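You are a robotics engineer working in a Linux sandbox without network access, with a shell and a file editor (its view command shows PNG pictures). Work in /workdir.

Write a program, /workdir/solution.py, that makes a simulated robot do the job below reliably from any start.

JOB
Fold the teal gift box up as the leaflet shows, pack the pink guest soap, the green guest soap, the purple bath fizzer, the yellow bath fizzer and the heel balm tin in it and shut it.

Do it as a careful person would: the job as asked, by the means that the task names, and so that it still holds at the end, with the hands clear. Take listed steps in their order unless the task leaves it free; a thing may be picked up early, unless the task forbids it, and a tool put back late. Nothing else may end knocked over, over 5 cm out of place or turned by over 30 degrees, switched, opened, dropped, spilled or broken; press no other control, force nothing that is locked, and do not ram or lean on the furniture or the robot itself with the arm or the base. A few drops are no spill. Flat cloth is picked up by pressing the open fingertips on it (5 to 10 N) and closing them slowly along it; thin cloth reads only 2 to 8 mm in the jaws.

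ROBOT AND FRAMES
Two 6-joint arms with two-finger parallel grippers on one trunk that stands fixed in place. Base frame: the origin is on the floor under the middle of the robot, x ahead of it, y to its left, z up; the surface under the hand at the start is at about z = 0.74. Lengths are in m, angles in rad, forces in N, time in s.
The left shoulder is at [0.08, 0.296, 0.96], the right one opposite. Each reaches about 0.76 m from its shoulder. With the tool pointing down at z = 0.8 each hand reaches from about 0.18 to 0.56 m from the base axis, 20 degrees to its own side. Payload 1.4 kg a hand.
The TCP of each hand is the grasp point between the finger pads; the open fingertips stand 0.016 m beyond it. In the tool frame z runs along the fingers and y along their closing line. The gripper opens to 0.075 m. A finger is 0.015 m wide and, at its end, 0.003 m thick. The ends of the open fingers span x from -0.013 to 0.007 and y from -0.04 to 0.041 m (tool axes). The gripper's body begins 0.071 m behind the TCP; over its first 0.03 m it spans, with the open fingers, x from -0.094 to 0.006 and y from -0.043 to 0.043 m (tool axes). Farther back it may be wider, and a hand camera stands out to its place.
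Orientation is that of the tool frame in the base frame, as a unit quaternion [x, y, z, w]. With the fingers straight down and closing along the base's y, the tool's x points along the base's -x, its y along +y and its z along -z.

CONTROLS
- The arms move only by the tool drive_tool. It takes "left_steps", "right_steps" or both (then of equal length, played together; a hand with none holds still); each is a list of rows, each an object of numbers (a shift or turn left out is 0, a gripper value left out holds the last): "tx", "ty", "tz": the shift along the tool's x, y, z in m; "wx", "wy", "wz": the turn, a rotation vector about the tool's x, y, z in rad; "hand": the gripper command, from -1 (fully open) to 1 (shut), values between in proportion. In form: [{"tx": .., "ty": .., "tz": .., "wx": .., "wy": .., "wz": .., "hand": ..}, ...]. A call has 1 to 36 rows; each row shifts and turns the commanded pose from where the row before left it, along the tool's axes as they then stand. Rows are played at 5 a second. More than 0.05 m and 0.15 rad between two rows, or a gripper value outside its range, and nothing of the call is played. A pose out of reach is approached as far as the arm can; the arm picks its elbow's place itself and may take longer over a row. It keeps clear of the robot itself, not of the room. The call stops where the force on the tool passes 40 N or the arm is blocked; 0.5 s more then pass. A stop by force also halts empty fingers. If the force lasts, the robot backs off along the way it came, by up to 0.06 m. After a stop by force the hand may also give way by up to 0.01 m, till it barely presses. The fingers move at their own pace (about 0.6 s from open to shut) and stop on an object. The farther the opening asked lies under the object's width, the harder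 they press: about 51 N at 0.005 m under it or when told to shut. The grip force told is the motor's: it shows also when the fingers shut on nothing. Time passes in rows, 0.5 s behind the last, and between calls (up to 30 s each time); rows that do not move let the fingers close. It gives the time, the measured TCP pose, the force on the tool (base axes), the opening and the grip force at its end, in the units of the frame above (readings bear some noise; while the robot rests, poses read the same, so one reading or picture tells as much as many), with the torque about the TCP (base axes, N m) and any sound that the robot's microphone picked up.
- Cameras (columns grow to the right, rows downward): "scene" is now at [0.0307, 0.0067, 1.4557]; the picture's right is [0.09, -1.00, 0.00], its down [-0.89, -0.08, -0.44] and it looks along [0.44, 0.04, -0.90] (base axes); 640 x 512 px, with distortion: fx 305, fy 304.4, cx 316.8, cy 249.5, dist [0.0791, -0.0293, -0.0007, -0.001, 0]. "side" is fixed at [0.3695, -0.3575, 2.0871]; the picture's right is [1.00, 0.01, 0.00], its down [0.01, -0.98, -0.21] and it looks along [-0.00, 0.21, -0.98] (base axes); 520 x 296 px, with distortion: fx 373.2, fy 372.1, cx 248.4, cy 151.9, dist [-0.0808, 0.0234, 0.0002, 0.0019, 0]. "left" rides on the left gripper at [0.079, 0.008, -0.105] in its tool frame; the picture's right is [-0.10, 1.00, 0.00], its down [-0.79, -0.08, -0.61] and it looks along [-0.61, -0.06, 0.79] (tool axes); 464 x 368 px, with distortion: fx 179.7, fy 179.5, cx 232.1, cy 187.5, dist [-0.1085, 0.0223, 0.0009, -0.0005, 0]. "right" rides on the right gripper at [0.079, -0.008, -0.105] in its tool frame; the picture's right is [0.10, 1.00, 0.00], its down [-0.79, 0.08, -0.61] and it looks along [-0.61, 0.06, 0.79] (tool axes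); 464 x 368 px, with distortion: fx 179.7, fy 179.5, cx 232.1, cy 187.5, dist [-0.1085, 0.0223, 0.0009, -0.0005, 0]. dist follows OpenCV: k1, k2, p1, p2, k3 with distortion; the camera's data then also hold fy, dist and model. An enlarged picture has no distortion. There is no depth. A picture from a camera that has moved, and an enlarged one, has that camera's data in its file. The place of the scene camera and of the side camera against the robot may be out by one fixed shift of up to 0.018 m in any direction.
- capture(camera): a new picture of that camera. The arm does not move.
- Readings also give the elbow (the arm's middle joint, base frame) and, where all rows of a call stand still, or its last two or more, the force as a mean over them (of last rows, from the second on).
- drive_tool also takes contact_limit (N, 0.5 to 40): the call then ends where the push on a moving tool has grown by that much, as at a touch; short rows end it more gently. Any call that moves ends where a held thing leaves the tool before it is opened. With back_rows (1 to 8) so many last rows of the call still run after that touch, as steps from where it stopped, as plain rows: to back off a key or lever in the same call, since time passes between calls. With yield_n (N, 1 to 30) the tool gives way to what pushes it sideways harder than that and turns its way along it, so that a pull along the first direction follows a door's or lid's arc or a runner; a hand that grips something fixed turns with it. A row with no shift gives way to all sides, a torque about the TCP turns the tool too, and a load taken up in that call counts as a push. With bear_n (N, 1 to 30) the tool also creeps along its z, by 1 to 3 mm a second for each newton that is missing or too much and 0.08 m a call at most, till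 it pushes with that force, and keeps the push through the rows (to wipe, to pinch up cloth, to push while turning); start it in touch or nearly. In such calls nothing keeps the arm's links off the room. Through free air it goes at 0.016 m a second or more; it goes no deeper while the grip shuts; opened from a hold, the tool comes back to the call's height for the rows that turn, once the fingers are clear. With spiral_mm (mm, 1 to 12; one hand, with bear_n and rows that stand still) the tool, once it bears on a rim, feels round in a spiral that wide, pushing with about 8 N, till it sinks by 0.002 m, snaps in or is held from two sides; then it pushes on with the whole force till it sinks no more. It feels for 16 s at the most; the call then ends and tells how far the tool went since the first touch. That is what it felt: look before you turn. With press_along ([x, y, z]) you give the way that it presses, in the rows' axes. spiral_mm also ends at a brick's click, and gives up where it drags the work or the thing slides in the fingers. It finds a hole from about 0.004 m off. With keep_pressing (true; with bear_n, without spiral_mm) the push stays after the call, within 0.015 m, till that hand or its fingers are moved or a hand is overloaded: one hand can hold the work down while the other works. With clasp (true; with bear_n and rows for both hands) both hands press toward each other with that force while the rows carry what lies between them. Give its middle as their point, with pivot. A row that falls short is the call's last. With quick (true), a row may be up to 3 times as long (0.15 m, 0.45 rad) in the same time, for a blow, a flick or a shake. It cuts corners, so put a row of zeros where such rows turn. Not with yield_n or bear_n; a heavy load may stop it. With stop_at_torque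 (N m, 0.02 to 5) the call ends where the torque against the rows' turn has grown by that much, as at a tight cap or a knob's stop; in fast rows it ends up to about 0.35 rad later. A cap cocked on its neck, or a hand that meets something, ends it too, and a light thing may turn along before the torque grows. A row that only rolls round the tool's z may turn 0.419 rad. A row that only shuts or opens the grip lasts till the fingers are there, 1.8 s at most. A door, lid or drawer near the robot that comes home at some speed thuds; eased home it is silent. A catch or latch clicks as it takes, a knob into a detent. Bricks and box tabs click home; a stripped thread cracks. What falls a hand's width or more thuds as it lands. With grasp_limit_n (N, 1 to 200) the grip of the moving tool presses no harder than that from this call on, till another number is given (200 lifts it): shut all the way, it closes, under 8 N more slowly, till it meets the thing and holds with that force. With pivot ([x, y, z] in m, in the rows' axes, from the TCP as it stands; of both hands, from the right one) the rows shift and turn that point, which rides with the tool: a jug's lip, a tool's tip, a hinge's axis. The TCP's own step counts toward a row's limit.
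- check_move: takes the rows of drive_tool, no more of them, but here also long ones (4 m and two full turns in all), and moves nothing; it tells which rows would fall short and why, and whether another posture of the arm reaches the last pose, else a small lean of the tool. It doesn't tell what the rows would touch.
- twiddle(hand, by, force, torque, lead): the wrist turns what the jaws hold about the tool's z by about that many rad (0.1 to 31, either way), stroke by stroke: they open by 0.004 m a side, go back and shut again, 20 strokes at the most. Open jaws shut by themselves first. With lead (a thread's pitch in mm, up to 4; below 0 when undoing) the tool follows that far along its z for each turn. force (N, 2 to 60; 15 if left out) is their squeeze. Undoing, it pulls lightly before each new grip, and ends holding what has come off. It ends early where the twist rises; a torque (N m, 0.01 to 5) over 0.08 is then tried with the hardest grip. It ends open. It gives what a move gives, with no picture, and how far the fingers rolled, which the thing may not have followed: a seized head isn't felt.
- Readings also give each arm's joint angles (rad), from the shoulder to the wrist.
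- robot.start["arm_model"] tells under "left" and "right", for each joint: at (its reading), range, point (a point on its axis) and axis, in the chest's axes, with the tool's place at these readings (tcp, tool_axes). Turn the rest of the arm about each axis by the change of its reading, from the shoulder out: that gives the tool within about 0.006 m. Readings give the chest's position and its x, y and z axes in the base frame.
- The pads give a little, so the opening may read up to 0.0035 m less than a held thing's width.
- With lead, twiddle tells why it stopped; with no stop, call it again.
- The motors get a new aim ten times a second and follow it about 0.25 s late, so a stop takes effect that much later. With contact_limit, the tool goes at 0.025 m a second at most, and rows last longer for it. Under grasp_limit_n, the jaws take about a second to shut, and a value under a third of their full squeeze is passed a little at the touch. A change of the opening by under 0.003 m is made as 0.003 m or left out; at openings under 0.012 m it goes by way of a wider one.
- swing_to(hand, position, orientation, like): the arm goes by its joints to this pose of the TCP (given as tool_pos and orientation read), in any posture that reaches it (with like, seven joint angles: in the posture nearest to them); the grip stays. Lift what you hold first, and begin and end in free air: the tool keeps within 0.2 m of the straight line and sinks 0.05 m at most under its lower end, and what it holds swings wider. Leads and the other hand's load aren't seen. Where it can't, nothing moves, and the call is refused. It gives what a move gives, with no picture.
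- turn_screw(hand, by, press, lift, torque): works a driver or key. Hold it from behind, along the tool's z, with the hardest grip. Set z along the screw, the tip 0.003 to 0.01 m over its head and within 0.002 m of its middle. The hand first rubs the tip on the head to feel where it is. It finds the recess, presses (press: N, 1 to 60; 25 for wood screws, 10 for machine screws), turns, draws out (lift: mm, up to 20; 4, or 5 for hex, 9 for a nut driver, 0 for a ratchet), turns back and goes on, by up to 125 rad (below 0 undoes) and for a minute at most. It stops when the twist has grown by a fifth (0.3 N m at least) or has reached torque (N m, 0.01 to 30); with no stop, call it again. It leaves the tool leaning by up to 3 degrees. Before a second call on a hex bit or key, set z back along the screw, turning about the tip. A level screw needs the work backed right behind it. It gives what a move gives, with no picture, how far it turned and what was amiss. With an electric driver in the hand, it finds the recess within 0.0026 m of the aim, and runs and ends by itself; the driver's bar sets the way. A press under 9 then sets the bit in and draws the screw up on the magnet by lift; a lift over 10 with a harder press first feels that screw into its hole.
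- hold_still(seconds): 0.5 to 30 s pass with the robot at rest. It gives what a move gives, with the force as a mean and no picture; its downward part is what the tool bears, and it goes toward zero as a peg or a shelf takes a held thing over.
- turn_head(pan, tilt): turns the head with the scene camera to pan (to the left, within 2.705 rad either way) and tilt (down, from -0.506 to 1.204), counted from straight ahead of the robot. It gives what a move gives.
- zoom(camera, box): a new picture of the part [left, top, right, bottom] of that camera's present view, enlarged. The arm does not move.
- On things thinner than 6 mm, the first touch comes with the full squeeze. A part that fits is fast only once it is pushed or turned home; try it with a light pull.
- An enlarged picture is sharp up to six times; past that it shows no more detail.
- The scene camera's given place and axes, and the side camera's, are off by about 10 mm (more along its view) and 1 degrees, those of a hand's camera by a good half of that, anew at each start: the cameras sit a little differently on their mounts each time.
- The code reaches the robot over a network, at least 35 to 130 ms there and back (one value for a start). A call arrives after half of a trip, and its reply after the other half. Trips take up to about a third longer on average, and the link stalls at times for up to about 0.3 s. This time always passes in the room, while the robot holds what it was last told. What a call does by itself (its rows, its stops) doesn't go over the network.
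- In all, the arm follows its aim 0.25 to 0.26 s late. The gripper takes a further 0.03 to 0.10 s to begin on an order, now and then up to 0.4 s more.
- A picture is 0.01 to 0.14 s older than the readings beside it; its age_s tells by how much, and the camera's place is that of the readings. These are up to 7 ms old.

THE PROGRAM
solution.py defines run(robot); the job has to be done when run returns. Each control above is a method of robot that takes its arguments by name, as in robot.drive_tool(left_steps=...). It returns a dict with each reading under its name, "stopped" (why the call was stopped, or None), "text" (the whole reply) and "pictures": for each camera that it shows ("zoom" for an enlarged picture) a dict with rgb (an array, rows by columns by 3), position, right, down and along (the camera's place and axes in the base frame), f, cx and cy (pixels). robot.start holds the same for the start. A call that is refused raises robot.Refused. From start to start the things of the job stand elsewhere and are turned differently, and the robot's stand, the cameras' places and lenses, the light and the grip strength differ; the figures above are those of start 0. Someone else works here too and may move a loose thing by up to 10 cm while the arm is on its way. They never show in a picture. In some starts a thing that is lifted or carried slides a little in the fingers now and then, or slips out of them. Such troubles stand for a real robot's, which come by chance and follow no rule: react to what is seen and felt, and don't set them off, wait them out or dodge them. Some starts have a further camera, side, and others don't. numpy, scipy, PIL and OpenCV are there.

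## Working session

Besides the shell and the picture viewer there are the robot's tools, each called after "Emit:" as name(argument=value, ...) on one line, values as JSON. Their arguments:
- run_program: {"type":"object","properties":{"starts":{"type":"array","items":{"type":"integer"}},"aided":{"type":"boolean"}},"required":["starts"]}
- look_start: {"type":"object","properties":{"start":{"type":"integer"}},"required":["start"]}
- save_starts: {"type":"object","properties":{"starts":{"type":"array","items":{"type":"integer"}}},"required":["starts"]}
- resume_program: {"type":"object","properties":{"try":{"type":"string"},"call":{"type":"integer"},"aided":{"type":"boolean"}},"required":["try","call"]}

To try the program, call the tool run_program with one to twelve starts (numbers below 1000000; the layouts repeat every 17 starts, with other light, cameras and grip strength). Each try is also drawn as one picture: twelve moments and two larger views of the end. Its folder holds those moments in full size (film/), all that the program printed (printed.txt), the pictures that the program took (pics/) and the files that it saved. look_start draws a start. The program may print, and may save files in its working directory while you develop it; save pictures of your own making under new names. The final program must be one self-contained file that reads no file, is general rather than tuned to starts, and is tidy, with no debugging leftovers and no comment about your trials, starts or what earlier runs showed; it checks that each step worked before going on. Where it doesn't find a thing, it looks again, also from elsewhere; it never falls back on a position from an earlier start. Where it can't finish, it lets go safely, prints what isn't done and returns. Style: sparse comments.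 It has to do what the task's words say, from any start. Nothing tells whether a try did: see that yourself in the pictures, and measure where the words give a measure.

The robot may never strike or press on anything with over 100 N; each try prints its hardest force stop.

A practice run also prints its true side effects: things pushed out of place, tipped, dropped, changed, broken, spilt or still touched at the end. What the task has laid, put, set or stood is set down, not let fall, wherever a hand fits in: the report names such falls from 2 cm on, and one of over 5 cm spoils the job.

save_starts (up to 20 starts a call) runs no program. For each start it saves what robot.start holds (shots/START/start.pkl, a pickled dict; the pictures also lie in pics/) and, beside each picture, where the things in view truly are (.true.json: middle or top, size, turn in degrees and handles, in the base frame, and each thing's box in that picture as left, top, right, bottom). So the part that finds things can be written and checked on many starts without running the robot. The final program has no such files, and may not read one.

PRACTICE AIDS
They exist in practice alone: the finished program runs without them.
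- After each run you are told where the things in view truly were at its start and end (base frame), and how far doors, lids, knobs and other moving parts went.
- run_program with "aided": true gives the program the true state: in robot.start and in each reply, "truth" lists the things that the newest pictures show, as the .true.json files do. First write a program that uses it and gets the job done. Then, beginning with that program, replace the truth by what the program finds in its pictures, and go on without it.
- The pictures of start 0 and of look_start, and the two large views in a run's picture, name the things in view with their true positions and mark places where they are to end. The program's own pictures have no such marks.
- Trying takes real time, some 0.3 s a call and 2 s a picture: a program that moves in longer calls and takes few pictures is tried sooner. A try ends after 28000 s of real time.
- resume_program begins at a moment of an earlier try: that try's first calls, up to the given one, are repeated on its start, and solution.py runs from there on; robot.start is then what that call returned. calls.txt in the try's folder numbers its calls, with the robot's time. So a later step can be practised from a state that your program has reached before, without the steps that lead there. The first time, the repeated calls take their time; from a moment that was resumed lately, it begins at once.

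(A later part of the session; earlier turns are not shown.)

Emit:
run_program(starts=[1067,1068,1069,1071,1073,1075,1076,1077,1078,1080,1082,1083])

```text
start 1067: the program ran to its end; ended at 1091 s after 563 calls; force stops 0; side effects: none; picture: runs/128_start1067/film.png
truly, at the start (base frame, m): teal gift box middle [0.317, -0.194, 0.741], turned -158.0 degrees; pink guest soap middle [0.26, 0.17, 0.753], turned -87.0 degrees; teal gift box inside top [0.318, -0.196, 0.743], turned -158.0 degrees; green guest soap middle [0.342, 0.088, 0.753], turned -87.0 degrees; purple bath fizzer middle [0.26, 0.088, 0.753], turned -90.0 degrees; yellow bath fizzer middle [0.342, 0.17, 0.753], turned -90.0 degrees; heel balm tin middle [0.422, 0.13, 0.753], turned -90.0 degrees; teal gift box left side middle [0.425, -0.15, 0.741], turned to 0.0 degrees (shut 90.0, open 0.0); teal gift box front wall middle [0.276, -0.095, 0.741], turned to -0.0 degrees (shut 90.0, open 0.0); teal gift box left front ear middle [0.385, -0.05, 0.741], turned to -0.0 degrees (shut 90.0, open 0.0); teal gift box back wall middle [0.358, -0.293, 0.741], turned to -0.0 degrees (shut 90.0, open 0.0); teal gift box wall top middle [0.265, -0.068, 0.741], turned to -0.0 degrees (shut 90.0, open 0.0); soap tray middle [0.34, 0.13, 0.745], turned -90.0 degrees; teal gift box left back ear middle [0.466, -0.249, 0.741], turned to 0.0 degrees (shut 90.0, open 0.0); teal gift box inner wall middle [0.255, -0.042, 0.741], turned to -0.0 degrees (shut 90.0, open 0.0); teal gift box right side middle [0.209, -0.238, 0.741], turned to 0.0 degrees (shut 90.0, open 0.0)
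truly, at the end (base frame, m): teal gift box middle [0.399, -0.075, 0.741], turned -179.0 degrees; pink guest soap middle [0.361, -0.048, 0.752], turned -89.0 degrees; teal gift box inside top [0.399, -0.077, 0.743], turned -179.0 degrees; green guest soap middle [0.433, -0.046, 0.752], turned -87.0 degrees; purple bath fizzer middle [0.401, -0.111, 0.752], turned -60.0 degrees; yellow bath fizzer middle [0.348, -0.1, 0.752], turned -88.0 degrees; heel balm tin middle [0.447, -0.098, 0.752], turned -89.0 degrees; soap tray middle [0.34, 0.13, 0.745], turned -90.0 degrees; yellow t-shirt middle [0.609, 0.349, 0.782], its own corners (two of the hem, then the upper outer ends) [[0.609, 0.423, 0.745], [0.623, 0.35, 0.745], [0.516, 0.296, 0.745], [0.694, 0.399, 0.745]], the middle of its top edge [0.6, 0.27, 0.751], 19% lying open; small washing basket middle [0.61, 0.35, 0.782], turned 180.0 degrees; teal gift box wall top middle [0.397, 0.003, 0.792], turned to 92.0 degrees (shut 90.0, open 0.0); teal gift box front wall middle [0.397, 0.006, 0.767], turned to 89.4 degrees (shut 90.0, open 0.0); teal gift box inner wall middle [0.397, -0.001, 0.767], turned to 87.2 degrees (shut 90.0, open 0.0); teal gift box lid flap middle [0.397, -0.005, 0.765], turned to 85.0 degrees (shut 90.0, open 0.0); teal gift box left front ear middle [0.459, 0.004, 0.767], turned to 89.6 degrees (shut 90.0, open 0.0)
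truly, parts that move: teal gift box left side turns from 90 (shut) to 0 (open) degrees: 0 at the start, 0 to 142.1 on the way, 90.4 at the end; teal gift box front wall turns from 90 (shut) to 0 (open) degrees: -0 at the start, -2.3 to 91.3 on the way, 89.4 at the end; teal gift box left front ear turns from 90 (shut) to 0 (open) degrees: -0 at the start, -12.2 to 148.6 on the way, 89.6 at the end; teal gift box back wall turns from 90 (shut) to 0 (open) degrees: -0 at the start, -0.3 to 90.5 on the way, 87.7 at the end; teal gift box wall top turns from 90 (shut) to 0 (open) degrees: -0 at the start, -4.4 to 101.4 on the way, 92 at the end; teal gift box left back ear turns from 90 (shut) to 0 (open) degrees: 0 at the start, -12.4 to 149.2 on the way, 89.5 at the end; teal gift box inner wall turns from 90 (shut) to 0 (open) degrees: -0 at the start, -0 to 110.2 on the way, 87.2 at the end; teal gift box right side turns from 90 (shut) to 0 (open) degrees: 0 at the start, 0 to 142.9 on the way, 89.7 at the end
The box is folded, packed and shut.

start 1068: the program ran to its end; ended at 1104 s after 568 calls; force stops 0; side effects: none; picture: runs/128_start1068/film.png
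truly, at the start (base frame, m): teal gift box middle [0.399, -0.158, 0.741], turned -172.0 degrees; pink guest soap middle [0.31, 0.17, 0.753], turned -87.0 degrees; teal gift box inside top [0.399, -0.16, 0.743], turned -172.0 degrees; green guest soap middle [0.392, 0.088, 0.753], turned -87.0 degrees; purple bath fizzer middle [0.31, 0.088, 0.753], turned -90.0 degrees; yellow bath fizzer middle [0.392, 0.17, 0.753], turned -90.0 degrees; heel balm tin middle [0.472, 0.13, 0.753], turned -90.0 degrees; teal gift box right front ear middle [0.269, -0.067, 0.741], turned to -0.0 degrees (shut 90.0, open 0.0); teal gift box right side middle [0.283, -0.174, 0.741], turned to 0.0 degrees (shut 90.0, open 0.0); teal gift box front wall middle [0.385, -0.052, 0.741], turned to -0.0 degrees (shut 90.0, open 0.0); teal gift box wall top middle [0.381, -0.023, 0.741], turned to -0.0 degrees (shut 90.0, open 0.0); teal gift box inner wall middle [0.377, 0.005, 0.741], turned to -0.0 degrees (shut 90.0, open 0.0); soap tray middle [0.39, 0.13, 0.745], turned -90.0 degrees; teal gift box right back ear middle [0.297, -0.279, 0.741], turned to 0.0 degrees (shut 90.0, open 0.0); teal gift box back wall middle [0.413, -0.264, 0.741], turned to -0.0 degrees (shut 90.0, open 0.0); teal gift box left front ear middle [0.501, -0.036, 0.741], turned to -0.0 degrees (shut 90.0, open 0.0)
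truly, at the end (base frame, m): teal gift box middle [0.398, -0.08, 0.741], turned -178.0 degrees; pink guest soap middle [0.363, -0.055, 0.752], turned -87.0 degrees; teal gift box inside top [0.398, -0.082, 0.743], turned -178.0 degrees; green guest soap middle [0.431, -0.052, 0.752], turned -86.0 degrees; purple bath fizzer middle [0.4, -0.118, 0.752], turned -89.0 degrees; yellow bath fizzer middle [0.346, -0.107, 0.752], turned -88.0 degrees; heel balm tin middle [0.447, -0.105, 0.752], turned -89.0 degrees; soap tray middle [0.39, 0.13, 0.745], turned -90.0 degrees; teal gift box wall top middle [0.395, -0.002, 0.792], turned to 92.6 degrees (shut 90.0, open 0.0); teal gift box front wall middle [0.395, 0.002, 0.767], turned to 89.5 degrees (shut 90.0, open 0.0); teal gift box inner wall middle [0.395, -0.006, 0.767], turned to 86.6 degrees (shut 90.0, open 0.0); teal gift box lid flap middle [0.395, -0.01, 0.765], turned to 85.0 degrees (shut 90.0, open 0.0); yellow t-shirt middle [0.659, 0.35, 0.782], its own corners (two of the hem, then the upper outer ends) [[0.659, 0.423, 0.745], [0.673, 0.35, 0.745], [0.566, 0.296, 0.745], [0.744, 0.399, 0.745]], the middle of its top edge [0.65, 0.27, 0.751], 19% lying open; small washing basket middle [0.66, 0.35, 0.782], turned -180.0 degrees; teal gift box left front ear middle [0.457, 0.0, 0.767], turned to 89.6 degrees (shut 90.0, open 0.0)
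truly, parts that move: teal gift box right front ear turns from 90 (shut) to 0 (open) degrees: -0 at the start, -9.3 to 149.9 on the way, 89.6 at the end; teal gift box right side turns from 90 (shut) to 0 (open) degrees: 0 at the start, 0 to 140.7 on the way, 89.7 at the end; teal gift box front wall turns from 90 (shut) to 0 (open) degrees: -0 at the start, -0.1 to 90.4 on the way, 89.5 at the end; teal gift box wall top turns from 90 (shut) to 0 (open) degrees: -0 at the start, -1.4 to 97.2 on the way, 92.6 at the end; teal gift box inner wall turns from 90 (shut) to 0 (open) degrees: -0 at the start, -0 to 109.1 on the way, 86.6 at the end; teal gift box right back ear turns from 90 (shut) to 0 (open) degrees: 0 at the start, -9.5 to 149.3 on the way, 89.5 at the end; teal gift box back wall turns from 90 (shut) to 0 (open) degrees: -0 at the start, -0.8 to 90.5 on the way, 87.7 at the end; teal gift box left front ear turns from 90 (shut) to 0 (open) degrees: -0 at the start, -26.6 to 149.7 on the way, 89.6 at the end
The box is folded, packed and shut.

start 1069: the program ran to its end; ended at 1144 s after 576 calls; force stops 0; side effects: none; picture: runs/128_start1069/film.png
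truly, at the start (base frame, m): teal gift box middle [0.41, -0.134, 0.741], turned -175.0 degrees; pink guest soap middle [0.31, 0.22, 0.753], turned -87.0 degrees; teal gift box inside top [0.41, -0.136, 0.743], turned -175.0 degrees; green guest soap middle [0.392, 0.138, 0.753], turned -87.0 degrees; purple bath fizzer middle [0.31, 0.138, 0.753], turned -90.0 degrees; yellow bath fizzer middle [0.392, 0.22, 0.753], turned -90.0 degrees; heel balm tin middle [0.472, 0.18, 0.753], turned -90.0 degrees; soap tray middle [0.39, 0.18, 0.745], turned -90.0 degrees; teal gift box right front ear middle [0.285, -0.036, 0.741], turned to -0.0 degrees (shut 90.0, open 0.0); teal gift box right side middle [0.293, -0.144, 0.741], turned to 0.0 degrees (shut 90.0, open 0.0); teal gift box front wall middle [0.401, -0.027, 0.741], turned to -0.0 degrees (shut 90.0, open 0.0); teal gift box wall top middle [0.399, 0.002, 0.741], turned to -0.0 degrees (shut 90.0, open 0.0); teal gift box inner wall middle [0.397, 0.03, 0.741], turned to -0.0 degrees (shut 90.0, open 0.0); teal gift box right back ear middle [0.302, -0.25, 0.741], turned to 0.0 degrees (shut 90.0, open 0.0); teal gift box back wall middle [0.419, -0.241, 0.741], turned to -0.0 degrees (shut 90.0, open 0.0); teal gift box left front ear middle [0.518, -0.017, 0.741], turned to -0.0 degrees (shut 90.0, open 0.0)
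truly, at the end (base frame, m): teal gift box middle [0.4, -0.085, 0.741], turned -178.0 degrees; pink guest soap middle [0.365, -0.06, 0.752], turned -87.0 degrees; teal gift box inside top [0.4, -0.087, 0.743], turned -178.0 degrees; green guest soap middle [0.435, -0.057, 0.752], turned -87.0 degrees; purple bath fizzer middle [0.403, -0.122, 0.752], turned -85.0 degrees; yellow bath fizzer middle [0.347, -0.114, 0.752], turned -87.0 degrees; heel balm tin middle [0.449, -0.111, 0.752], turned -88.0 degrees; soap tray middle [0.39, 0.18, 0.745], turned -90.0 degrees; teal gift box wall top middle [0.397, -0.007, 0.792], turned to 90.8 degrees (shut 90.0, open 0.0); teal gift box front wall middle [0.397, -0.003, 0.767], turned to 89.4 degrees (shut 90.0, open 0.0); teal gift box inner wall middle [0.397, -0.011, 0.767], turned to 88.4 degrees (shut 90.0, open 0.0); yellow t-shirt middle [0.659, 0.399, 0.782], its own corners (two of the hem, then the upper outer ends) [[0.659, 0.473, 0.745], [0.673, 0.4, 0.745], [0.566, 0.346, 0.745], [0.744, 0.449, 0.745]], the middle of its top edge [0.65, 0.32, 0.751], 19% lying open; teal gift box lid flap middle [0.397, -0.015, 0.765], turned to 86.1 degrees (shut 90.0, open 0.0); small washing basket middle [0.66, 0.4, 0.782], turned 180.0 degrees; teal gift box left front ear middle [0.459, -0.005, 0.767], turned to 89.6 degrees (shut 90.0, open 0.0)
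truly, parts that move: teal gift box right front ear turns from 90 (shut) to 0 (open) degrees: -0 at the start, -10.4 to 150.5 on the way, 89.6 at the end; teal gift box right side turns from 90 (shut) to 0 (open) degrees: 0 at the start, 0 to 141.2 on the way, 89.6 at the end; teal gift box front wall turns from 90 (shut) to 0 (open) degrees: -0 at the start, -0.2 to 90.6 on the way, 89.4 at the end; teal gift box wall top turns from 90 (shut) to 0 (open) degrees: -0 at the start, -0.7 to 97.1 on the way, 90.8 at the end; teal gift box inner wall turns from 90 (shut) to 0 (open) degrees: -0 at the start, -0 to 108 on the way, 88.4 at the end; teal gift box right back ear turns from 90 (shut) to 0 (open) degrees: 0 at the start, -10.7 to 150 on the way, 89.5 at the end; teal gift box back wall turns from 90 (shut) to 0 (open) degrees: -0 at the start, -0.9 to 90.5 on the way, 88.6 at the end; teal gift box left front ear turns from 90 (shut) to 0 (open) degrees: -0 at the start, -17.6 to 148.2 on the way, 89.6 at the end
The box is folded, packed and shut.

start 1071: the program ran to its end; ended at 1039 s after 537 calls; force stops 0; side effects: none; picture: runs/128_start1071/film.png
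truly, at the start (base frame, m): teal gift box middle [0.372, -0.137, 0.741], turned 171.0 degrees; pink guest soap middle [0.31, 0.22, 0.753], turned -87.0 degrees; teal gift box inside top [0.372, -0.139, 0.743], turned 171.0 degrees; green guest soap middle [0.392, 0.138, 0.753], turned -87.0 degrees; purple bath fizzer middle [0.31, 0.138, 0.753], turned -90.0 degrees; yellow bath fizzer middle [0.392, 0.22, 0.753], turned -90.0 degrees; heel balm tin middle [0.472, 0.18, 0.753], turned -90.0 degrees; teal gift box right side middle [0.256, -0.118, 0.741], turned to 0.0 degrees (shut 90.0, open 0.0); teal gift box front wall middle [0.389, -0.031, 0.741], turned to -0.0 degrees (shut 90.0, open 0.0); teal gift box right front ear middle [0.273, -0.012, 0.741], turned to -0.0 degrees (shut 90.0, open 0.0); teal gift box wall top middle [0.393, -0.003, 0.741], turned to -0.0 degrees (shut 90.0, open 0.0); teal gift box inner wall middle [0.398, 0.026, 0.741], turned to -0.0 degrees (shut 90.0, open 0.0); teal gift box back wall middle [0.355, -0.243, 0.741], turned to -0.0 degrees (shut 90.0, open 0.0); teal gift box right back ear middle [0.239, -0.224, 0.741], turned to 0.0 degrees (shut 90.0, open 0.0); teal gift box left side middle [0.488, -0.156, 0.741], turned to 0.0 degrees (shut 90.0, open 0.0); teal gift box left front ear middle [0.504, -0.049, 0.741], turned to -0.0 degrees (shut 90.0, open 0.0)
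truly, at the end (base frame, m): teal gift box middle [0.399, -0.089, 0.741], turned 180.0 degrees; pink guest soap middle [0.365, -0.061, 0.752], turned -90.0 degrees; teal gift box inside top [0.399, -0.091, 0.743], turned 180.0 degrees; green guest soap middle [0.434, -0.062, 0.752], turned -91.0 degrees; purple bath fizzer middle [0.398, -0.126, 0.752], turned -88.0 degrees; yellow bath fizzer middle [0.348, -0.116, 0.752], turned -88.0 degrees; heel balm tin middle [0.448, -0.116, 0.752], turned -89.0 degrees; soap tray middle [0.39, 0.18, 0.745], turned -90.0 degrees; yellow t-shirt middle [0.659, 0.399, 0.782], its own corners (two of the hem, then the upper outer ends) [[0.659, 0.473, 0.745], [0.673, 0.4, 0.745], [0.566, 0.346, 0.745], [0.744, 0.449, 0.745]], the middle of its top edge [0.65, 0.32, 0.751], 19% lying open; small washing basket middle [0.66, 0.4, 0.782], turned 180.0 degrees; teal gift box wall top middle [0.4, -0.011, 0.792], turned to 91.1 degrees (shut 90.0, open 0.0); teal gift box right front ear middle [0.337, -0.01, 0.767], turned to 89.6 degrees (shut 90.0, open 0.0); teal gift box front wall middle [0.4, -0.007, 0.767], turned to 89.4 degrees (shut 90.0, open 0.0); teal gift box inner wall middle [0.4, -0.015, 0.767], turned to 88.1 degrees (shut 90.0, open 0.0); teal gift box lid flap middle [0.399, -0.019, 0.765], turned to 85.1 degrees (shut 90.0, open 0.0); teal gift box left front ear middle [0.462, -0.011, 0.767], turned to 89.6 degrees (shut 90.0, open 0.0)
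truly, parts that move: teal gift box right side turns from 90 (shut) to 0 (open) degrees: 0 at the start, 0 to 140.7 on the way, 89.7 at the end; teal gift box front wall turns from 90 (shut) to 0 (open) degrees: -0 at the start, -0.1 to 90.9 on the way, 89.4 at the end; teal gift box right front ear turns from 90 (shut) to 0 (open) degrees: -0 at the start, -9.5 to 150 on the way, 89.6 at the end; teal gift box wall top turns from 90 (shut) to 0 (open) degrees: -0 at the start, -0.3 to 94.3 on the way, 91.1 at the end; teal gift box inner wall turns from 90 (shut) to 0 (open) degrees: -0 at the start, -0 to 106.2 on the way, 88.1 at the end; teal gift box back wall turns from 90 (shut) to 0 (open) degrees: -0 at the start, -0.1 to 90.5 on the way, 87.7 at the end; teal gift box right back ear turns from 90 (shut) to 0 (open) degrees: 0 at the start, -9.7 to 147.8 on the way, 89.5 at the end; teal gift box left side turns from 90 (shut) to 0 (open) degrees: 0 at the start, 0 to 145 on the way, 90 at the end
The box is folded, packed and shut.

start 1073: the program ran to its end; ended at 987 s after 503 calls; force stops 0; side effects: none; picture: runs/128_start1073/film.png
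truly, at the start (base frame, m): teal gift box middle [0.42, -0.166, 0.741], turned 169.0 degrees; pink guest soap middle [0.31, 0.17, 0.753], turned -87.0 degrees; teal gift box inside top [0.42, -0.167, 0.743], turned 169.0 degrees; green guest soap middle [0.392, 0.088, 0.753], turned -87.0 degrees; purple bath fizzer middle [0.31, 0.088, 0.753], turned -90.0 degrees; yellow bath fizzer middle [0.392, 0.17, 0.753], turned -90.0 degrees; heel balm tin middle [0.472, 0.13, 0.753], turned -90.0 degrees; teal gift box right side middle [0.305, -0.144, 0.741], turned to 0.0 degrees (shut 90.0, open 0.0); teal gift box right front ear middle [0.325, -0.039, 0.741], turned to -0.0 degrees (shut 90.0, open 0.0); teal gift box right back ear middle [0.286, -0.249, 0.741], turned to 0.0 degrees (shut 90.0, open 0.0); teal gift box front wall middle [0.44, -0.06, 0.741], turned to -0.0 degrees (shut 90.0, open 0.0); teal gift box wall top middle [0.445, -0.032, 0.741], turned to -0.0 degrees (shut 90.0, open 0.0); teal gift box back wall middle [0.4, -0.271, 0.741], turned to -0.0 degrees (shut 90.0, open 0.0); teal gift box inner wall middle [0.45, -0.004, 0.741], turned to -0.0 degrees (shut 90.0, open 0.0); soap tray middle [0.39, 0.13, 0.745], turned -90.0 degrees; teal gift box left side middle [0.535, -0.187, 0.741], turned to 0.0 degrees (shut 90.0, open 0.0)
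truly, at the end (base frame, m): teal gift box middle [0.396, -0.087, 0.741], turned -179.0 degrees; pink guest soap middle [0.361, -0.057, 0.752], turned -88.0 degrees; teal gift box inside top [0.396, -0.089, 0.743], turned -179.0 degrees; green guest soap middle [0.428, -0.055, 0.752], turned -88.0 degrees; purple bath fizzer middle [0.399, -0.121, 0.752], turned -85.0 degrees; yellow bath fizzer middle [0.345, -0.112, 0.752], turned -88.0 degrees; heel balm tin middle [0.447, -0.11, 0.752], turned -87.0 degrees; soap tray middle [0.39, 0.13, 0.745], turned -90.0 degrees; yellow t-shirt middle [0.659, 0.349, 0.782], its own corners (two of the hem, then the upper outer ends) [[0.659, 0.423, 0.745], [0.673, 0.35, 0.745], [0.566, 0.296, 0.745], [0.744, 0.399, 0.745]], the middle of its top edge [0.65, 0.27, 0.751], 19% lying open; small washing basket middle [0.66, 0.35, 0.782], turned 180.0 degrees; teal gift box wall top middle [0.394, -0.008, 0.792], turned to 90.9 degrees (shut 90.0, open 0.0); teal gift box front wall middle [0.394, -0.005, 0.767], turned to 89.4 degrees (shut 90.0, open 0.0); teal gift box inner wall middle [0.395, -0.012, 0.767], turned to 88.3 degrees (shut 90.0, open 0.0); teal gift box lid flap middle [0.395, -0.017, 0.765], turned to 85.1 degrees (shut 90.0, open 0.0); teal gift box left front ear middle [0.457, -0.007, 0.767], turned to 89.6 degrees (shut 90.0, open 0.0)
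truly, parts that move: teal gift box right side turns from 90 (shut) to 0 (open) degrees: 0 at the start, 0 to 141.4 on the way, 89.6 at the end; teal gift box right front ear turns from 90 (shut) to 0 (open) degrees: -0 at the start, -10.8 to 149.9 on the way, 89.6 at the end; teal gift box right back ear turns from 90 (shut) to 0 (open) degrees: 0 at the start, -11 to 146.1 on the way, 89.5 at the end; teal gift box front wall turns from 90 (shut) to 0 (open) degrees: -0 at the start, -0.1 to 91 on the way, 89.4 at the end; teal gift box wall top turns from 90 (shut) to 0 (open) degrees: -0 at the start, -0.8 to 96.9 on the way, 90.9 at the end; teal gift box back wall turns from 90 (shut) to 0 (open) degrees: -0 at the start, -0.6 to 90.4 on the way, 87.7 at the end; teal gift box inner wall turns from 90 (shut) to 0 (open) degrees: -0 at the start, -0 to 108.6 on the way, 88.3 at the end; teal gift box left side turns from 90 (shut) to 0 (open) degrees: 0 at the start, 0 to 144.4 on the way, 89.6 at the end
The box is folded, packed and shut.

start 1075: the program ran to its end; ended at 1026 s after 522 calls; force stops 0; side effects: none; picture: runs/128_start1075/film.png
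truly, at the start (base frame, m): teal gift box middle [0.413, -0.161, 0.741], turned 170.0 degrees; pink guest soap middle [0.31, 0.17, 0.753], turned -87.0 degrees; teal gift box inside top [0.412, -0.163, 0.743], turned 170.0 degrees; green guest soap middle [0.392, 0.088, 0.753], turned -87.0 degrees; purple bath fizzer middle [0.31, 0.088, 0.753], turned -90.0 degrees; yellow bath fizzer middle [0.392, 0.17, 0.753], turned -90.0 degrees; heel balm tin middle [0.472, 0.13, 0.753], turned -90.0 degrees; teal gift box right side middle [0.297, -0.142, 0.741], turned to 0.0 degrees (shut 90.0, open 0.0); soap tray middle [0.39, 0.13, 0.745], turned -90.0 degrees; teal gift box right front ear middle [0.315, -0.036, 0.741], turned to -0.0 degrees (shut 90.0, open 0.0); teal gift box front wall middle [0.431, -0.056, 0.741], turned to -0.0 degrees (shut 90.0, open 0.0); teal gift box right back ear middle [0.279, -0.247, 0.741], turned to 0.0 degrees (shut 90.0, open 0.0); teal gift box wall top middle [0.436, -0.027, 0.741], turned to -0.0 degrees (shut 90.0, open 0.0); teal gift box inner wall middle [0.44, 0.001, 0.741], turned to -0.0 degrees (shut 90.0, open 0.0); teal gift box back wall middle [0.395, -0.267, 0.741], turned to -0.0 degrees (shut 90.0, open 0.0); teal gift box left side middle [0.528, -0.181, 0.741], turned to 0.0 degrees (shut 90.0, open 0.0)
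truly, at the end (base frame, m): teal gift box middle [0.395, -0.087, 0.741], turned -178.0 degrees; pink guest soap middle [0.358, -0.062, 0.752], turned -87.0 degrees; teal gift box inside top [0.395, -0.089, 0.743], turned -178.0 degrees; green guest soap middle [0.429, -0.059, 0.752], turned -87.0 degrees; purple bath fizzer middle [0.394, -0.123, 0.752], turned -88.0 degrees; yellow bath fizzer middle [0.346, -0.116, 0.752], turned -88.0 degrees; heel balm tin middle [0.445, -0.112, 0.752], turned -88.0 degrees; soap tray middle [0.39, 0.13, 0.745], turned -90.0 degrees; yellow t-shirt middle [0.659, 0.349, 0.782], its own corners (two of the hem, then the upper outer ends) [[0.659, 0.423, 0.745], [0.673, 0.35, 0.745], [0.566, 0.296, 0.745], [0.744, 0.399, 0.745]], the middle of its top edge [0.65, 0.27, 0.751], 19% lying open; small washing basket middle [0.66, 0.35, 0.782], turned 180.0 degrees; teal gift box wall top middle [0.392, -0.008, 0.792], turned to 92.5 degrees (shut 90.0, open 0.0); teal gift box right front ear middle [0.33, -0.011, 0.767], turned to 89.6 degrees (shut 90.0, open 0.0); teal gift box front wall middle [0.392, -0.005, 0.767], turned to 89.4 degrees (shut 90.0, open 0.0); teal gift box inner wall middle [0.392, -0.012, 0.767], turned to 86.7 degrees (shut 90.0, open 0.0); teal gift box lid flap middle [0.392, -0.017, 0.765], turned to 85.3 degrees (shut 90.0, open 0.0); teal gift box left front ear middle [0.454, -0.007, 0.767], turned to 89.6 degrees (shut 90.0, open 0.0)
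truly, parts that move: teal gift box right side turns from 90 (shut) to 0 (open) degrees: 0 at the start, 0 to 143.1 on the way, 89.7 at the end; teal gift box right front ear turns from 90 (shut) to 0 (open) degrees: -0 at the start, -14.3 to 150.8 on the way, 89.6 at the end; teal gift box front wall turns from 90 (shut) to 0 (open) degrees: -0 at the start, -0.1 to 90.8 on the way, 89.4 at the end; teal gift box right back ear turns from 90 (shut) to 0 (open) degrees: 0 at the start, -14.5 to 147.7 on the way, 89.5 at the end; teal gift box wall top turns from 90 (shut) to 0 (open) degrees: -0 at the start, -0.3 to 102.6 on the way, 92.5 at the end; teal gift box inner wall turns from 90 (shut) to 0 (open) degrees: -0 at the start, -0 to 105.2 on the way, 86.7 at the end; teal gift box back wall turns from 90 (shut) to 0 (open) degrees: -0 at the start, -0.3 to 90.5 on the way, 88 at the end; teal gift box left side turns from 90 (shut) to 0 (open) degrees: 0 at the start, 0 to 145.7 on the way, 89.6 at the end
The box is folded, packed and shut.

start 1076: the program ran to its end; ended at 1167 s after 592 calls; force stops 0; side effects: none; picture: runs/128_start1076/film.png
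truly, at the start (base frame, m): teal gift box middle [0.441, -0.243, 0.741], turned 174.0 degrees; pink guest soap middle [0.451, 0.084, 0.753], turned -82.0 degrees; teal gift box inside top [0.441, -0.245, 0.743], turned 174.0 degrees; green guest soap middle [0.54, 0.009, 0.753], turned -82.0 degrees; purple bath fizzer middle [0.458, 0.002, 0.753], turned -85.0 degrees; yellow bath fizzer middle [0.532, 0.091, 0.753], turned -85.0 degrees; heel balm tin middle [0.616, 0.059, 0.753], turned -85.0 degrees; teal gift box right side middle [0.325, -0.231, 0.741], turned to 0.0 degrees (shut 90.0, open 0.0); teal gift box right front ear middle [0.336, -0.124, 0.741], turned to -0.0 degrees (shut 90.0, open 0.0); teal gift box front wall middle [0.453, -0.136, 0.741], turned to -0.0 degrees (shut 90.0, open 0.0); teal gift box wall top middle [0.455, -0.108, 0.741], turned to -0.0 degrees (shut 90.0, open 0.0); teal gift box right back ear middle [0.314, -0.337, 0.741], turned to 0.0 degrees (shut 90.0, open 0.0); teal gift box inner wall middle [0.458, -0.079, 0.741], turned to -0.0 degrees (shut 90.0, open 0.0); teal gift box back wall middle [0.43, -0.35, 0.741], turned to -0.0 degrees (shut 90.0, open 0.0); teal gift box left side middle [0.558, -0.255, 0.741], turned to 0.0 degrees (shut 90.0, open 0.0); teal gift box left front ear middle [0.569, -0.148, 0.741], turned to -0.0 degrees (shut 90.0, open 0.0)
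truly, at the end (base frame, m): teal gift box middle [0.397, -0.143, 0.741], turned -178.0 degrees; pink guest soap middle [0.36, -0.113, 0.752], turned -90.0 degrees; green guest soap middle [0.429, -0.11, 0.752], turned -86.0 degrees; purple bath fizzer middle [0.395, -0.183, 0.752], turned -40.0 degrees; yellow bath fizzer middle [0.343, -0.173, 0.752], turned -85.0 degrees; heel balm tin middle [0.447, -0.169, 0.752], turned -79.0 degrees; teal gift box right back ear middle [0.338, -0.224, 0.767], turned to 89.5 degrees (shut 90.0, open 0.0); teal gift box back wall middle [0.401, -0.226, 0.767], turned to 87.7 degrees (shut 90.0, open 0.0); teal gift box left back ear middle [0.464, -0.219, 0.767], turned to 89.5 degrees (shut 90.0, open 0.0); soap tray middle [0.531, 0.051, 0.745], turned -84.0 degrees; teal gift box right lid wing middle [0.315, -0.151, 0.77], turned to 101.5 degrees (shut 90.0, open 0.0)
truly, parts that move: teal gift box right side turns from 90 (shut) to 0 (open) degrees: 0 at the start, 0 to 141.8 on the way, 89.7 at the end; teal gift box right front ear turns from 90 (shut) to 0 (open) degrees: -0 at the start, -11.7 to 149.7 on the way, 89.6 at the end; teal gift box front wall turns from 90 (shut) to 0 (open) degrees: -0 at the start, -0.1 to 91.8 on the way, 89.5 at the end; teal gift box wall top turns from 90 (shut) to 0 (open) degrees: -0 at the start, -0.3 to 97 on the way, 92.1 at the end; teal gift box right back ear turns from 90 (shut) to 0 (open) degrees: 0 at the start, -11.9 to 148.8 on the way, 89.5 at the end; teal gift box inner wall turns from 90 (shut) to 0 (open) degrees: -0 at the start, -0 to 107.9 on the way, 87.1 at the end; teal gift box back wall turns from 90 (shut) to 0 (open) degrees: -0 at the start, -0.2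 to 90.5 on the way, 87.7 at the end; teal gift box left side turns from 90 (shut) to 0 (open) degrees: 0 at the start, 0 to 143.8 on the way, 89.6 at the end
The box is folded, packed and shut.

start 1077: the program ran to its end; ended at 1187 s after 614 calls; force stops 0; side effects: none; picture: runs/128_start1077/film.png
truly, at the start (base frame, m): teal gift box middle [0.485, -0.113, 0.741], turned -159.0 degrees; pink guest soap middle [0.41, 0.22, 0.753], turned -87.0 degrees; teal gift box inside top [0.486, -0.115, 0.743], turned -159.0 degrees; green guest soap middle [0.492, 0.138, 0.753], turned -87.0 degrees; purple bath fizzer middle [0.41, 0.138, 0.753], turned -90.0 degrees; yellow bath fizzer middle [0.492, 0.22, 0.753], turned -90.0 degrees; heel balm tin middle [0.572, 0.18, 0.753], turned -90.0 degrees; teal gift box right front ear middle [0.337, -0.055, 0.741], turned to -0.0 degrees (shut 90.0, open 0.0); teal gift box right side middle [0.376, -0.156, 0.741], turned to 0.0 degrees (shut 90.0, open 0.0); teal gift box wall top middle [0.436, 0.014, 0.741], turned to -0.0 degrees (shut 90.0, open 0.0); teal gift box inner wall middle [0.425, 0.04, 0.741], turned to -0.0 degrees (shut 90.0, open 0.0); teal gift box front wall middle [0.446, -0.013, 0.741], turned to -0.0 degrees (shut 90.0, open 0.0); soap tray middle [0.49, 0.18, 0.745], turned -90.0 degrees; teal gift box right back ear middle [0.415, -0.255, 0.741], turned to 0.0 degrees (shut 90.0, open 0.0); teal gift box left front ear middle [0.555, 0.03, 0.741], turned to -0.0 degrees (shut 90.0, open 0.0); teal gift box back wall middle [0.524, -0.213, 0.741], turned to -0.0 degrees (shut 90.0, open 0.0)
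truly, at the end (base frame, m): teal gift box middle [0.405, -0.078, 0.741], turned -178.0 degrees; pink guest soap middle [0.37, -0.052, 0.752], turned -87.0 degrees; teal gift box inside top [0.405, -0.08, 0.743], turned -178.0 degrees; green guest soap middle [0.438, -0.049, 0.752], turned -88.0 degrees; purple bath fizzer middle [0.406, -0.113, 0.752], turned -92.0 degrees; yellow bath fizzer middle [0.356, -0.104, 0.752], turned -87.0 degrees; heel balm tin middle [0.455, -0.101, 0.752], turned -88.0 degrees; soap tray middle [0.491, 0.181, 0.745], turned -90.0 degrees; teal gift box wall top middle [0.402, 0.0, 0.792], turned to 92.1 degrees (shut 90.0, open 0.0); teal gift box right front ear middle [0.34, -0.002, 0.767], turned to 89.6 degrees (shut 90.0, open 0.0); teal gift box front wall middle [0.402, 0.004, 0.767], turned to 89.4 degrees (shut 90.0, open 0.0); teal gift box inner wall middle [0.402, -0.003, 0.767], turned to 87.1 degrees (shut 90.0, open 0.0); teal gift box lid flap middle [0.403, -0.008, 0.765], turned to 85.0 degrees (shut 90.0, open 0.0); teal gift box left front ear middle [0.464, 0.002, 0.767], turned to 89.6 degrees (shut 90.0, open 0.0)
truly, parts that move: teal gift box right front ear turns from 90 (shut) to 0 (open) degrees: -0 at the start, -6.7 to 150.5 on the way, 89.6 at the end; teal gift box right side turns from 90 (shut) to 0 (open) degrees: 0 at the start, 0 to 139.3 on the way, 89.7 at the end; teal gift box wall top turns from 90 (shut) to 0 (open) degrees: -0 at the start, -0.4 to 96.1 on the way, 92.1 at the end; teal gift box inner wall turns from 90 (shut) to 0 (open) degrees: -0 at the start, -0 to 107.8 on the way, 87.1 at the end; teal gift box front wall turns from 90 (shut) to 0 (open) degrees: -0 at the start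, -0.1 to 91.1 on the way, 89.4 at the end; teal gift box right back ear turns from 90 (shut) to 0 (open) degrees: 0 at the start, -6.7 to 149 on the way, 89.5 at the end; teal gift box left front ear turns from 90 (shut) to 0 (open) degrees: -0 at the start, -16 to 151.2 on the way, 89.6 at the end; teal gift box back wall turns from 90 (shut) to 0 (open) degrees: -0 at the start, -0.2 to 90.5 on the way, 87.7 at the end
The box is folded, packed and shut.

start 1078: the program ran to its end; ended at 1198 s after 593 calls; force stops 0; side effects: none; picture: runs/128_start1078/film.png
truly, at the start (base frame, m): teal gift box middle [0.474, -0.176, 0.741], turned -172.0 degrees; pink guest soap middle [0.41, 0.22, 0.753], turned -87.0 degrees; teal gift box inside top [0.474, -0.177, 0.743], turned -172.0 degrees; green guest soap middle [0.492, 0.138, 0.753], turned -87.0 degrees; purple bath fizzer middle [0.41, 0.138, 0.753], turned -90.0 degrees; yellow bath fizzer middle [0.492, 0.22, 0.753], turned -90.0 degrees; heel balm tin middle [0.572, 0.18, 0.753], turned -90.0 degrees; teal gift box right front ear middle [0.342, -0.087, 0.741], turned to -0.0 degrees (shut 90.0, open 0.0); soap tray middle [0.49, 0.18, 0.745], turned -90.0 degrees; teal gift box right side middle [0.358, -0.193, 0.741], turned to 0.0 degrees (shut 90.0, open 0.0); teal gift box inner wall middle [0.449, -0.013, 0.741], turned to -0.0 degrees (shut 90.0, open 0.0); teal gift box wall top middle [0.454, -0.041, 0.741], turned to -0.0 degrees (shut 90.0, open 0.0); teal gift box front wall middle [0.458, -0.069, 0.741], turned to -0.0 degrees (shut 90.0, open 0.0); teal gift box right back ear middle [0.374, -0.298, 0.741], turned to 0.0 degrees (shut 90.0, open 0.0);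 teal gift box left front ear middle [0.574, -0.052, 0.741], turned to -0.0 degrees (shut 90.0, open 0.0); teal gift box back wall middle [0.49, -0.282, 0.741], turned to -0.0 degrees (shut 90.0, open 0.0)
truly, at the end (base frame, m): teal gift box middle [0.396, -0.086, 0.741], turned -179.0 degrees; pink guest soap middle [0.359, -0.06, 0.752], turned -88.0 degrees; purple bath fizzer middle [0.395, -0.123, 0.752], turned -89.0 degrees; yellow bath fizzer middle [0.347, -0.115, 0.752], turned -88.0 degrees; heel balm tin middle [0.447, -0.112, 0.752], turned -88.0 degrees; soap tray middle [0.49, 0.18, 0.745], turned -90.0 degrees; teal gift box wall top middle [0.394, -0.008, 0.792], turned to 91.7 degrees (shut 90.0, open 0.0); teal gift box front wall middle [0.394, -0.004, 0.767], turned to 89.4 degrees (shut 90.0, open 0.0); teal gift box inner wall middle [0.394, -0.011, 0.767], turned to 87.5 degrees (shut 90.0, open 0.0); teal gift box lid flap middle [0.394, -0.016, 0.765], turned to 85.0 degrees (shut 90.0, open 0.0); teal gift box left front ear middle [0.457, -0.007, 0.767], turned to 89.6 degrees (shut 90.0, open 0.0)
truly, parts that move: teal gift box right front ear turns from 90 (shut) to 0 (open) degrees: -0 at the start, -6.7 to 149.9 on the way, 89.6 at the end; teal gift box right side turns from 90 (shut) to 0 (open) degrees: 0 at the start, 0 to 139.1 on the way, 89.7 at the end; teal gift box inner wall turns from 90 (shut) to 0 (open) degrees: -0 at the start, -0 to 106.5 on the way, 87.5 at the end; teal gift box wall top turns from 90 (shut) to 0 (open) degrees: -0 at the start, -1.3 to 96.2 on the way, 91.7 at the end; teal gift box front wall turns from 90 (shut) to 0 (open) degrees: -0 at the start, -0.4 to 90.8 on the way, 89.4 at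 the end; teal gift box right back ear turns from 90 (shut) to 0 (open) degrees: 0 at the start, -6.7 to 148.5 on the way, 89.5 at the end; teal gift box left front ear turns from 90 (shut) to 0 (open) degrees: -0 at the start, -16.8 to 149.9 on the way, 89.6 at the end; teal gift box back wall turns from 90 (shut) to 0 (open) degrees: -0 at the start, -0.3 to 90.5 on the way, 87.8 at the end
The box is folded, packed and shut.

start 1080: the program ran to its end; ended at 1172 s after 606 calls; force stops 1, the hardest at 40 N; side effects: none; picture: runs/128_start1080/film.png
truly, at the start (base frame, m): teal gift box middle [0.463, -0.099, 0.741], turned -150.0 degrees; pink guest soap middle [0.41, 0.27, 0.753], turned -87.0 degrees; teal gift box inside top [0.464, -0.1, 0.743], turned -150.0 degrees; green guest soap middle [0.492, 0.188, 0.753], turned -87.0 degrees; purple bath fizzer middle [0.41, 0.188, 0.753], turned -90.0 degrees; yellow bath fizzer middle [0.492, 0.27, 0.753], turned -90.0 degrees; heel balm tin middle [0.572, 0.23, 0.753], turned -90.0 degrees; teal gift box right front ear middle [0.308, -0.064, 0.741], turned to -0.0 degrees (shut 90.0, open 0.0); teal gift box right side middle [0.361, -0.157, 0.741], turned to 0.0 degrees (shut 90.0, open 0.0); soap tray middle [0.49, 0.23, 0.745], turned -90.0 degrees; teal gift box wall top middle [0.395, 0.019, 0.741], turned to -0.0 degrees (shut 90.0, open 0.0); teal gift box front wall middle [0.409, -0.006, 0.741], turned to -0.0 degrees (shut 90.0, open 0.0); teal gift box inner wall middle [0.381, 0.044, 0.741], turned to -0.0 degrees (shut 90.0, open 0.0); teal gift box right back ear middle [0.415, -0.25, 0.741], turned to 0.0 degrees (shut 90.0, open 0.0); teal gift box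 left front ear middle [0.511, 0.053, 0.741], turned to -0.0 degrees (shut 90.0, open 0.0); teal gift box back wall middle [0.516, -0.192, 0.741], turned to -0.0 degrees (shut 90.0, open 0.0)
truly, at the end (base frame, m): teal gift box middle [0.407, -0.072, 0.741], turned 180.0 degrees; pink guest soap middle [0.369, -0.045, 0.752], turned -90.0 degrees; teal gift box inside top [0.407, -0.074, 0.743], turned 180.0 degrees; green guest soap middle [0.441, -0.045, 0.752], turned -90.0 degrees; yellow bath fizzer middle [0.356, -0.099, 0.752], turned -89.0 degrees; heel balm tin middle [0.453, -0.097, 0.752], turned -88.0 degrees; soap tray middle [0.49, 0.23, 0.745], turned -90.0 degrees; teal gift box right front ear middle [0.345, 0.006, 0.767], turned to 89.6 degrees (shut 90.0, open 0.0); teal gift box wall top middle [0.408, 0.006, 0.792], turned to 91.9 degrees (shut 90.0, open 0.0); teal gift box front wall middle [0.408, 0.009, 0.767], turned to 89.4 degrees (shut 90.0, open 0.0); teal gift box inner wall middle [0.408, 0.002, 0.767], turned to 87.3 degrees (shut 90.0, open 0.0); teal gift box lid flap middle [0.408, -0.002, 0.765], turned to 85.0 degrees (shut 90.0, open 0.0); teal gift box left front ear middle [0.47, 0.006, 0.767], turned to 89.6 degrees (shut 90.0, open 0.0)
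truly, parts that move: teal gift box right front ear turns from 90 (shut) to 0 (open) degrees: -0 at the start, -9.4 to 150.4 on the way, 89.6 at the end; teal gift box right side turns from 90 (shut) to 0 (open) degrees: 0 at the start, 0 to 140.8 on the way, 89.7 at the end; teal gift box wall top turns from 90 (shut) to 0 (open) degrees: -0 at the start, -1.3 to 97.2 on the way, 91.9 at the end; teal gift box front wall turns from 90 (shut) to 0 (open) degrees: -0 at the start, -0.2 to 90.9 on the way, 89.4 at the end; teal gift box inner wall turns from 90 (shut) to 0 (open) degrees: -0 at the start, -0 to 109.9 on the way, 87.3 at the end; teal gift box right back ear turns from 90 (shut) to 0 (open) degrees: 0 at the start, -9.6 to 148.8 on the way, 89.5 at the end; teal gift box left front ear turns from 90 (shut) to 0 (open) degrees: -0 at the start, -11.9 to 149.4 on the way, 89.6 at the end; teal gift box back wall turns from 90 (shut) to 0 (open) degrees: -0 at the start, -0.6 to 90.5 on the way, 87.7 at the end
The box is folded, packed and shut.

start 1082: the program ran to its end; ended at 1073 s after 528 calls; force stops 0; side effects: none; picture: runs/128_start1082/film.png
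truly, at the start (base frame, m): teal gift box middle [0.413, -0.122, 0.741], turned 170.0 degrees; pink guest soap middle [0.31, 0.27, 0.753], turned -87.0 degrees; teal gift box inside top [0.412, -0.124, 0.743], turned 170.0 degrees; green guest soap middle [0.392, 0.188, 0.753], turned -87.0 degrees; purple bath fizzer middle [0.31, 0.188, 0.753], turned -90.0 degrees; yellow bath fizzer middle [0.392, 0.27, 0.753], turned -90.0 degrees; heel balm tin middle [0.472, 0.23, 0.753], turned -90.0 degrees; teal gift box right side middle [0.297, -0.103, 0.741], turned to 0.0 degrees (shut 90.0, open 0.0); teal gift box right front ear middle [0.316, 0.003, 0.741], turned to -0.0 degrees (shut 90.0, open 0.0); soap tray middle [0.39, 0.23, 0.745], turned -90.0 degrees; teal gift box right back ear middle [0.279, -0.208, 0.741], turned to 0.0 degrees (shut 90.0, open 0.0); teal gift box front wall middle [0.431, -0.017, 0.741], turned to -0.0 degrees (shut 90.0, open 0.0); teal gift box wall top middle [0.436, 0.012, 0.741], turned to -0.0 degrees (shut 90.0, open 0.0); teal gift box inner wall middle [0.441, 0.04, 0.741], turned to -0.0 degrees (shut 90.0, open 0.0); teal gift box back wall middle [0.394, -0.228, 0.741], turned to -0.0 degrees (shut 90.0, open 0.0); teal gift box right lid wing middle [0.271, -0.314, 0.741], turned to 0.0 degrees (shut 90.0, open 0.0)
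truly, at the end (base frame, m): teal gift box middle [0.404, -0.082, 0.741], turned -179.0 degrees; pink guest soap middle [0.366, -0.056, 0.752], turned -89.0 degrees; teal gift box inside top [0.404, -0.084, 0.743], turned -179.0 degrees; green guest soap middle [0.433, -0.054, 0.752], turned -90.0 degrees; purple bath fizzer middle [0.403, -0.119, 0.752], turned -88.0 degrees; yellow bath fizzer middle [0.351, -0.109, 0.752], turned -88.0 degrees; heel balm tin middle [0.45, -0.107, 0.752], turned -89.0 degrees; soap tray middle [0.39, 0.23, 0.745], turned -90.0 degrees; teal gift box right front ear middle [0.34, -0.005, 0.767], turned to 89.6 degrees (shut 90.0, open 0.0); teal gift box wall top middle [0.403, -0.004, 0.792], turned to 91.7 degrees (shut 90.0, open 0.0); teal gift box front wall middle [0.403, 0.0, 0.767], turned to 89.4 degrees (shut 90.0, open 0.0); teal gift box inner wall middle [0.403, -0.008, 0.767], turned to 87.5 degrees (shut 90.0, open 0.0); teal gift box lid flap middle [0.403, -0.012, 0.765], turned to 85.0 degrees (shut 90.0, open 0.0); yellow t-shirt middle [0.659, 0.45, 0.782], its own corners (two of the hem, then the upper outer ends) [[0.659, 0.523, 0.745], [0.673, 0.45, 0.745], [0.565, 0.396, 0.745], [0.744, 0.499, 0.745]], the middle of its top edge [0.65, 0.37, 0.751], 19% lying open; teal gift box left front ear middle [0.465, -0.003, 0.767], turned to 89.6 degrees (shut 90.0, open 0.0); small washing basket middle [0.66, 0.45, 0.782], turned -180.0 degrees
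truly, parts that move: teal gift box right side turns from 90 (shut) to 0 (open) degrees: 0 at the start, 0 to 142.8 on the way, 89.7 at the end; teal gift box right front ear turns from 90 (shut) to 0 (open) degrees: -0 at the start, -13.8 to 150 on the way, 89.6 at the end; teal gift box right back ear turns from 90 (shut) to 0 (open) degrees: 0 at the start, -14.1 to 149.5 on the way, 89.5 at the end; teal gift box front wall turns from 90 (shut) to 0 (open) degrees: -0 at the start, -0.2 to 90.5 on the way, 89.4 at the end; teal gift box wall top turns from 90 (shut) to 0 (open) degrees: -0 at the start, -0.6 to 101.1 on the way, 91.7 at the end; teal gift box inner wall turns from 90 (shut) to 0 (open) degrees: -0 at the start, -0 to 106.5 on the way, 87.5 at the end; teal gift box back wall turns from 90 (shut) to 0 (open) degrees: -0 at the start, -1.4 to 90.5 on the way, 87.7 at the end; teal gift box right lid wing turns from 90 (shut) to 0 (open) degrees: 0 at the start, 0 to 164.7 on the way, 95.9 at the end
The box is folded, packed and shut.

start 1083: the program ran to its end; ended at 1124 s after 568 calls; force stops 0; side effects: none; picture: runs/128_start1083/film.png
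truly, at the start (base frame, m): teal gift box middle [0.471, -0.276, 0.741], turned 179.0 degrees; pink guest soap middle [0.41, 0.12, 0.753], turned -87.0 degrees; teal gift box inside top [0.471, -0.278, 0.743], turned 179.0 degrees; green guest soap middle [0.492, 0.038, 0.753], turned -87.0 degrees; purple bath fizzer middle [0.41, 0.038, 0.753], turned -90.0 degrees; yellow bath fizzer middle [0.492, 0.12, 0.753], turned -90.0 degrees; heel balm tin middle [0.572, 0.08, 0.753], turned -90.0 degrees; teal gift box right front ear middle [0.356, -0.167, 0.741], turned to -0.0 degrees (shut 90.0, open 0.0); teal gift box right side middle [0.354, -0.275, 0.741], turned to 0.0 degrees (shut 90.0, open 0.0); teal gift box front wall middle [0.473, -0.169, 0.741], turned to -0.0 degrees (shut 90.0, open 0.0); teal gift box right back ear middle [0.352, -0.381, 0.741], turned to 0.0 degrees (shut 90.0, open 0.0); teal gift box wall top middle [0.473, -0.14, 0.741], turned to -0.0 degrees (shut 90.0, open 0.0); teal gift box inner wall middle [0.474, -0.112, 0.741], turned to -0.0 degrees (shut 90.0, open 0.0); teal gift box back wall middle [0.469, -0.384, 0.741], turned to -0.0 degrees (shut 90.0, open 0.0); teal gift box left front ear middle [0.59, -0.171, 0.741], turned to -0.0 degrees (shut 90.0, open 0.0); teal gift box left side middle [0.588, -0.278, 0.741], turned to 0.0 degrees (shut 90.0, open 0.0)
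truly, at the end (base frame, m): teal gift box middle [0.393, -0.102, 0.741], turned -179.0 degrees; pink guest soap middle [0.354, -0.071, 0.752], turned -89.0 degrees; teal gift box inside top [0.393, -0.104, 0.743], turned -179.0 degrees; green guest soap middle [0.425, -0.07, 0.752], turned -88.0 degrees; purple bath fizzer middle [0.391, -0.137, 0.752], turned -88.0 degrees; yellow bath fizzer middle [0.34, -0.129, 0.752], turned -89.0 degrees; heel balm tin middle [0.441, -0.125, 0.752], turned -88.0 degrees; soap tray middle [0.489, 0.08, 0.745], turned -89.0 degrees; teal gift box wall top middle [0.391, -0.024, 0.792], turned to 91.3 degrees (shut 90.0, open 0.0); teal gift box right front ear middle [0.329, -0.025, 0.767], turned to 89.6 degrees (shut 90.0, open 0.0); teal gift box front wall middle [0.391, -0.02, 0.767], turned to 89.4 degrees (shut 90.0, open 0.0); teal gift box right back ear middle [0.331, -0.182, 0.767], turned to 89.5 degrees (shut 90.0, open 0.0); teal gift box inner wall middle [0.391, -0.027, 0.767], turned to 87.9 degrees (shut 90.0, open 0.0); teal gift box lid flap middle [0.391, -0.032, 0.765], turned to 85.5 degrees (shut 90.0, open 0.0); teal gift box back wall middle [0.394, -0.184, 0.767], turned to 88.0 degrees (shut 90.0, open 0.0); teal gift box left front ear middle [0.453, -0.022, 0.767], turned to 89.6 degrees (shut 90.0, open 0.0)
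truly, parts that move: teal gift box right front ear turns from 90 (shut) to 0 (open) degrees: -0 at the start, -14.8 to 150.4 on the way, 89.6 at the end; teal gift box right side turns from 90 (shut) to 0 (open) degrees: 0 at the start, 0 to 143.4 on the way, 89.6 at the end; teal gift box front wall turns from 90 (shut) to 0 (open) degrees: -0 at the start, -0.1 to 90.4 on the way, 89.4 at the end; teal gift box right back ear turns from 90 (shut) to 0 (open) degrees: 0 at the start, -15 to 149.2 on the way, 89.5 at the end; teal gift box wall top turns from 90 (shut) to 0 (open) degrees: -0 at the start, -0.4 to 96.2 on the way, 91.3 at the end; teal gift box inner wall turns from 90 (shut) to 0 (open) degrees: -0 at the start, -0 to 109.3 on the way, 87.9 at the end; teal gift box back wall turns from 90 (shut) to 0 (open) degrees: -0 at the start, -0.2 to 90.5 on the way, 88 at the end; teal gift box left front ear turns from 90 (shut) to 0 (open) degrees: -0 at the start, -21 to 149.7 on the way, 89.6 at the end
The box is folded, packed and shut.
```

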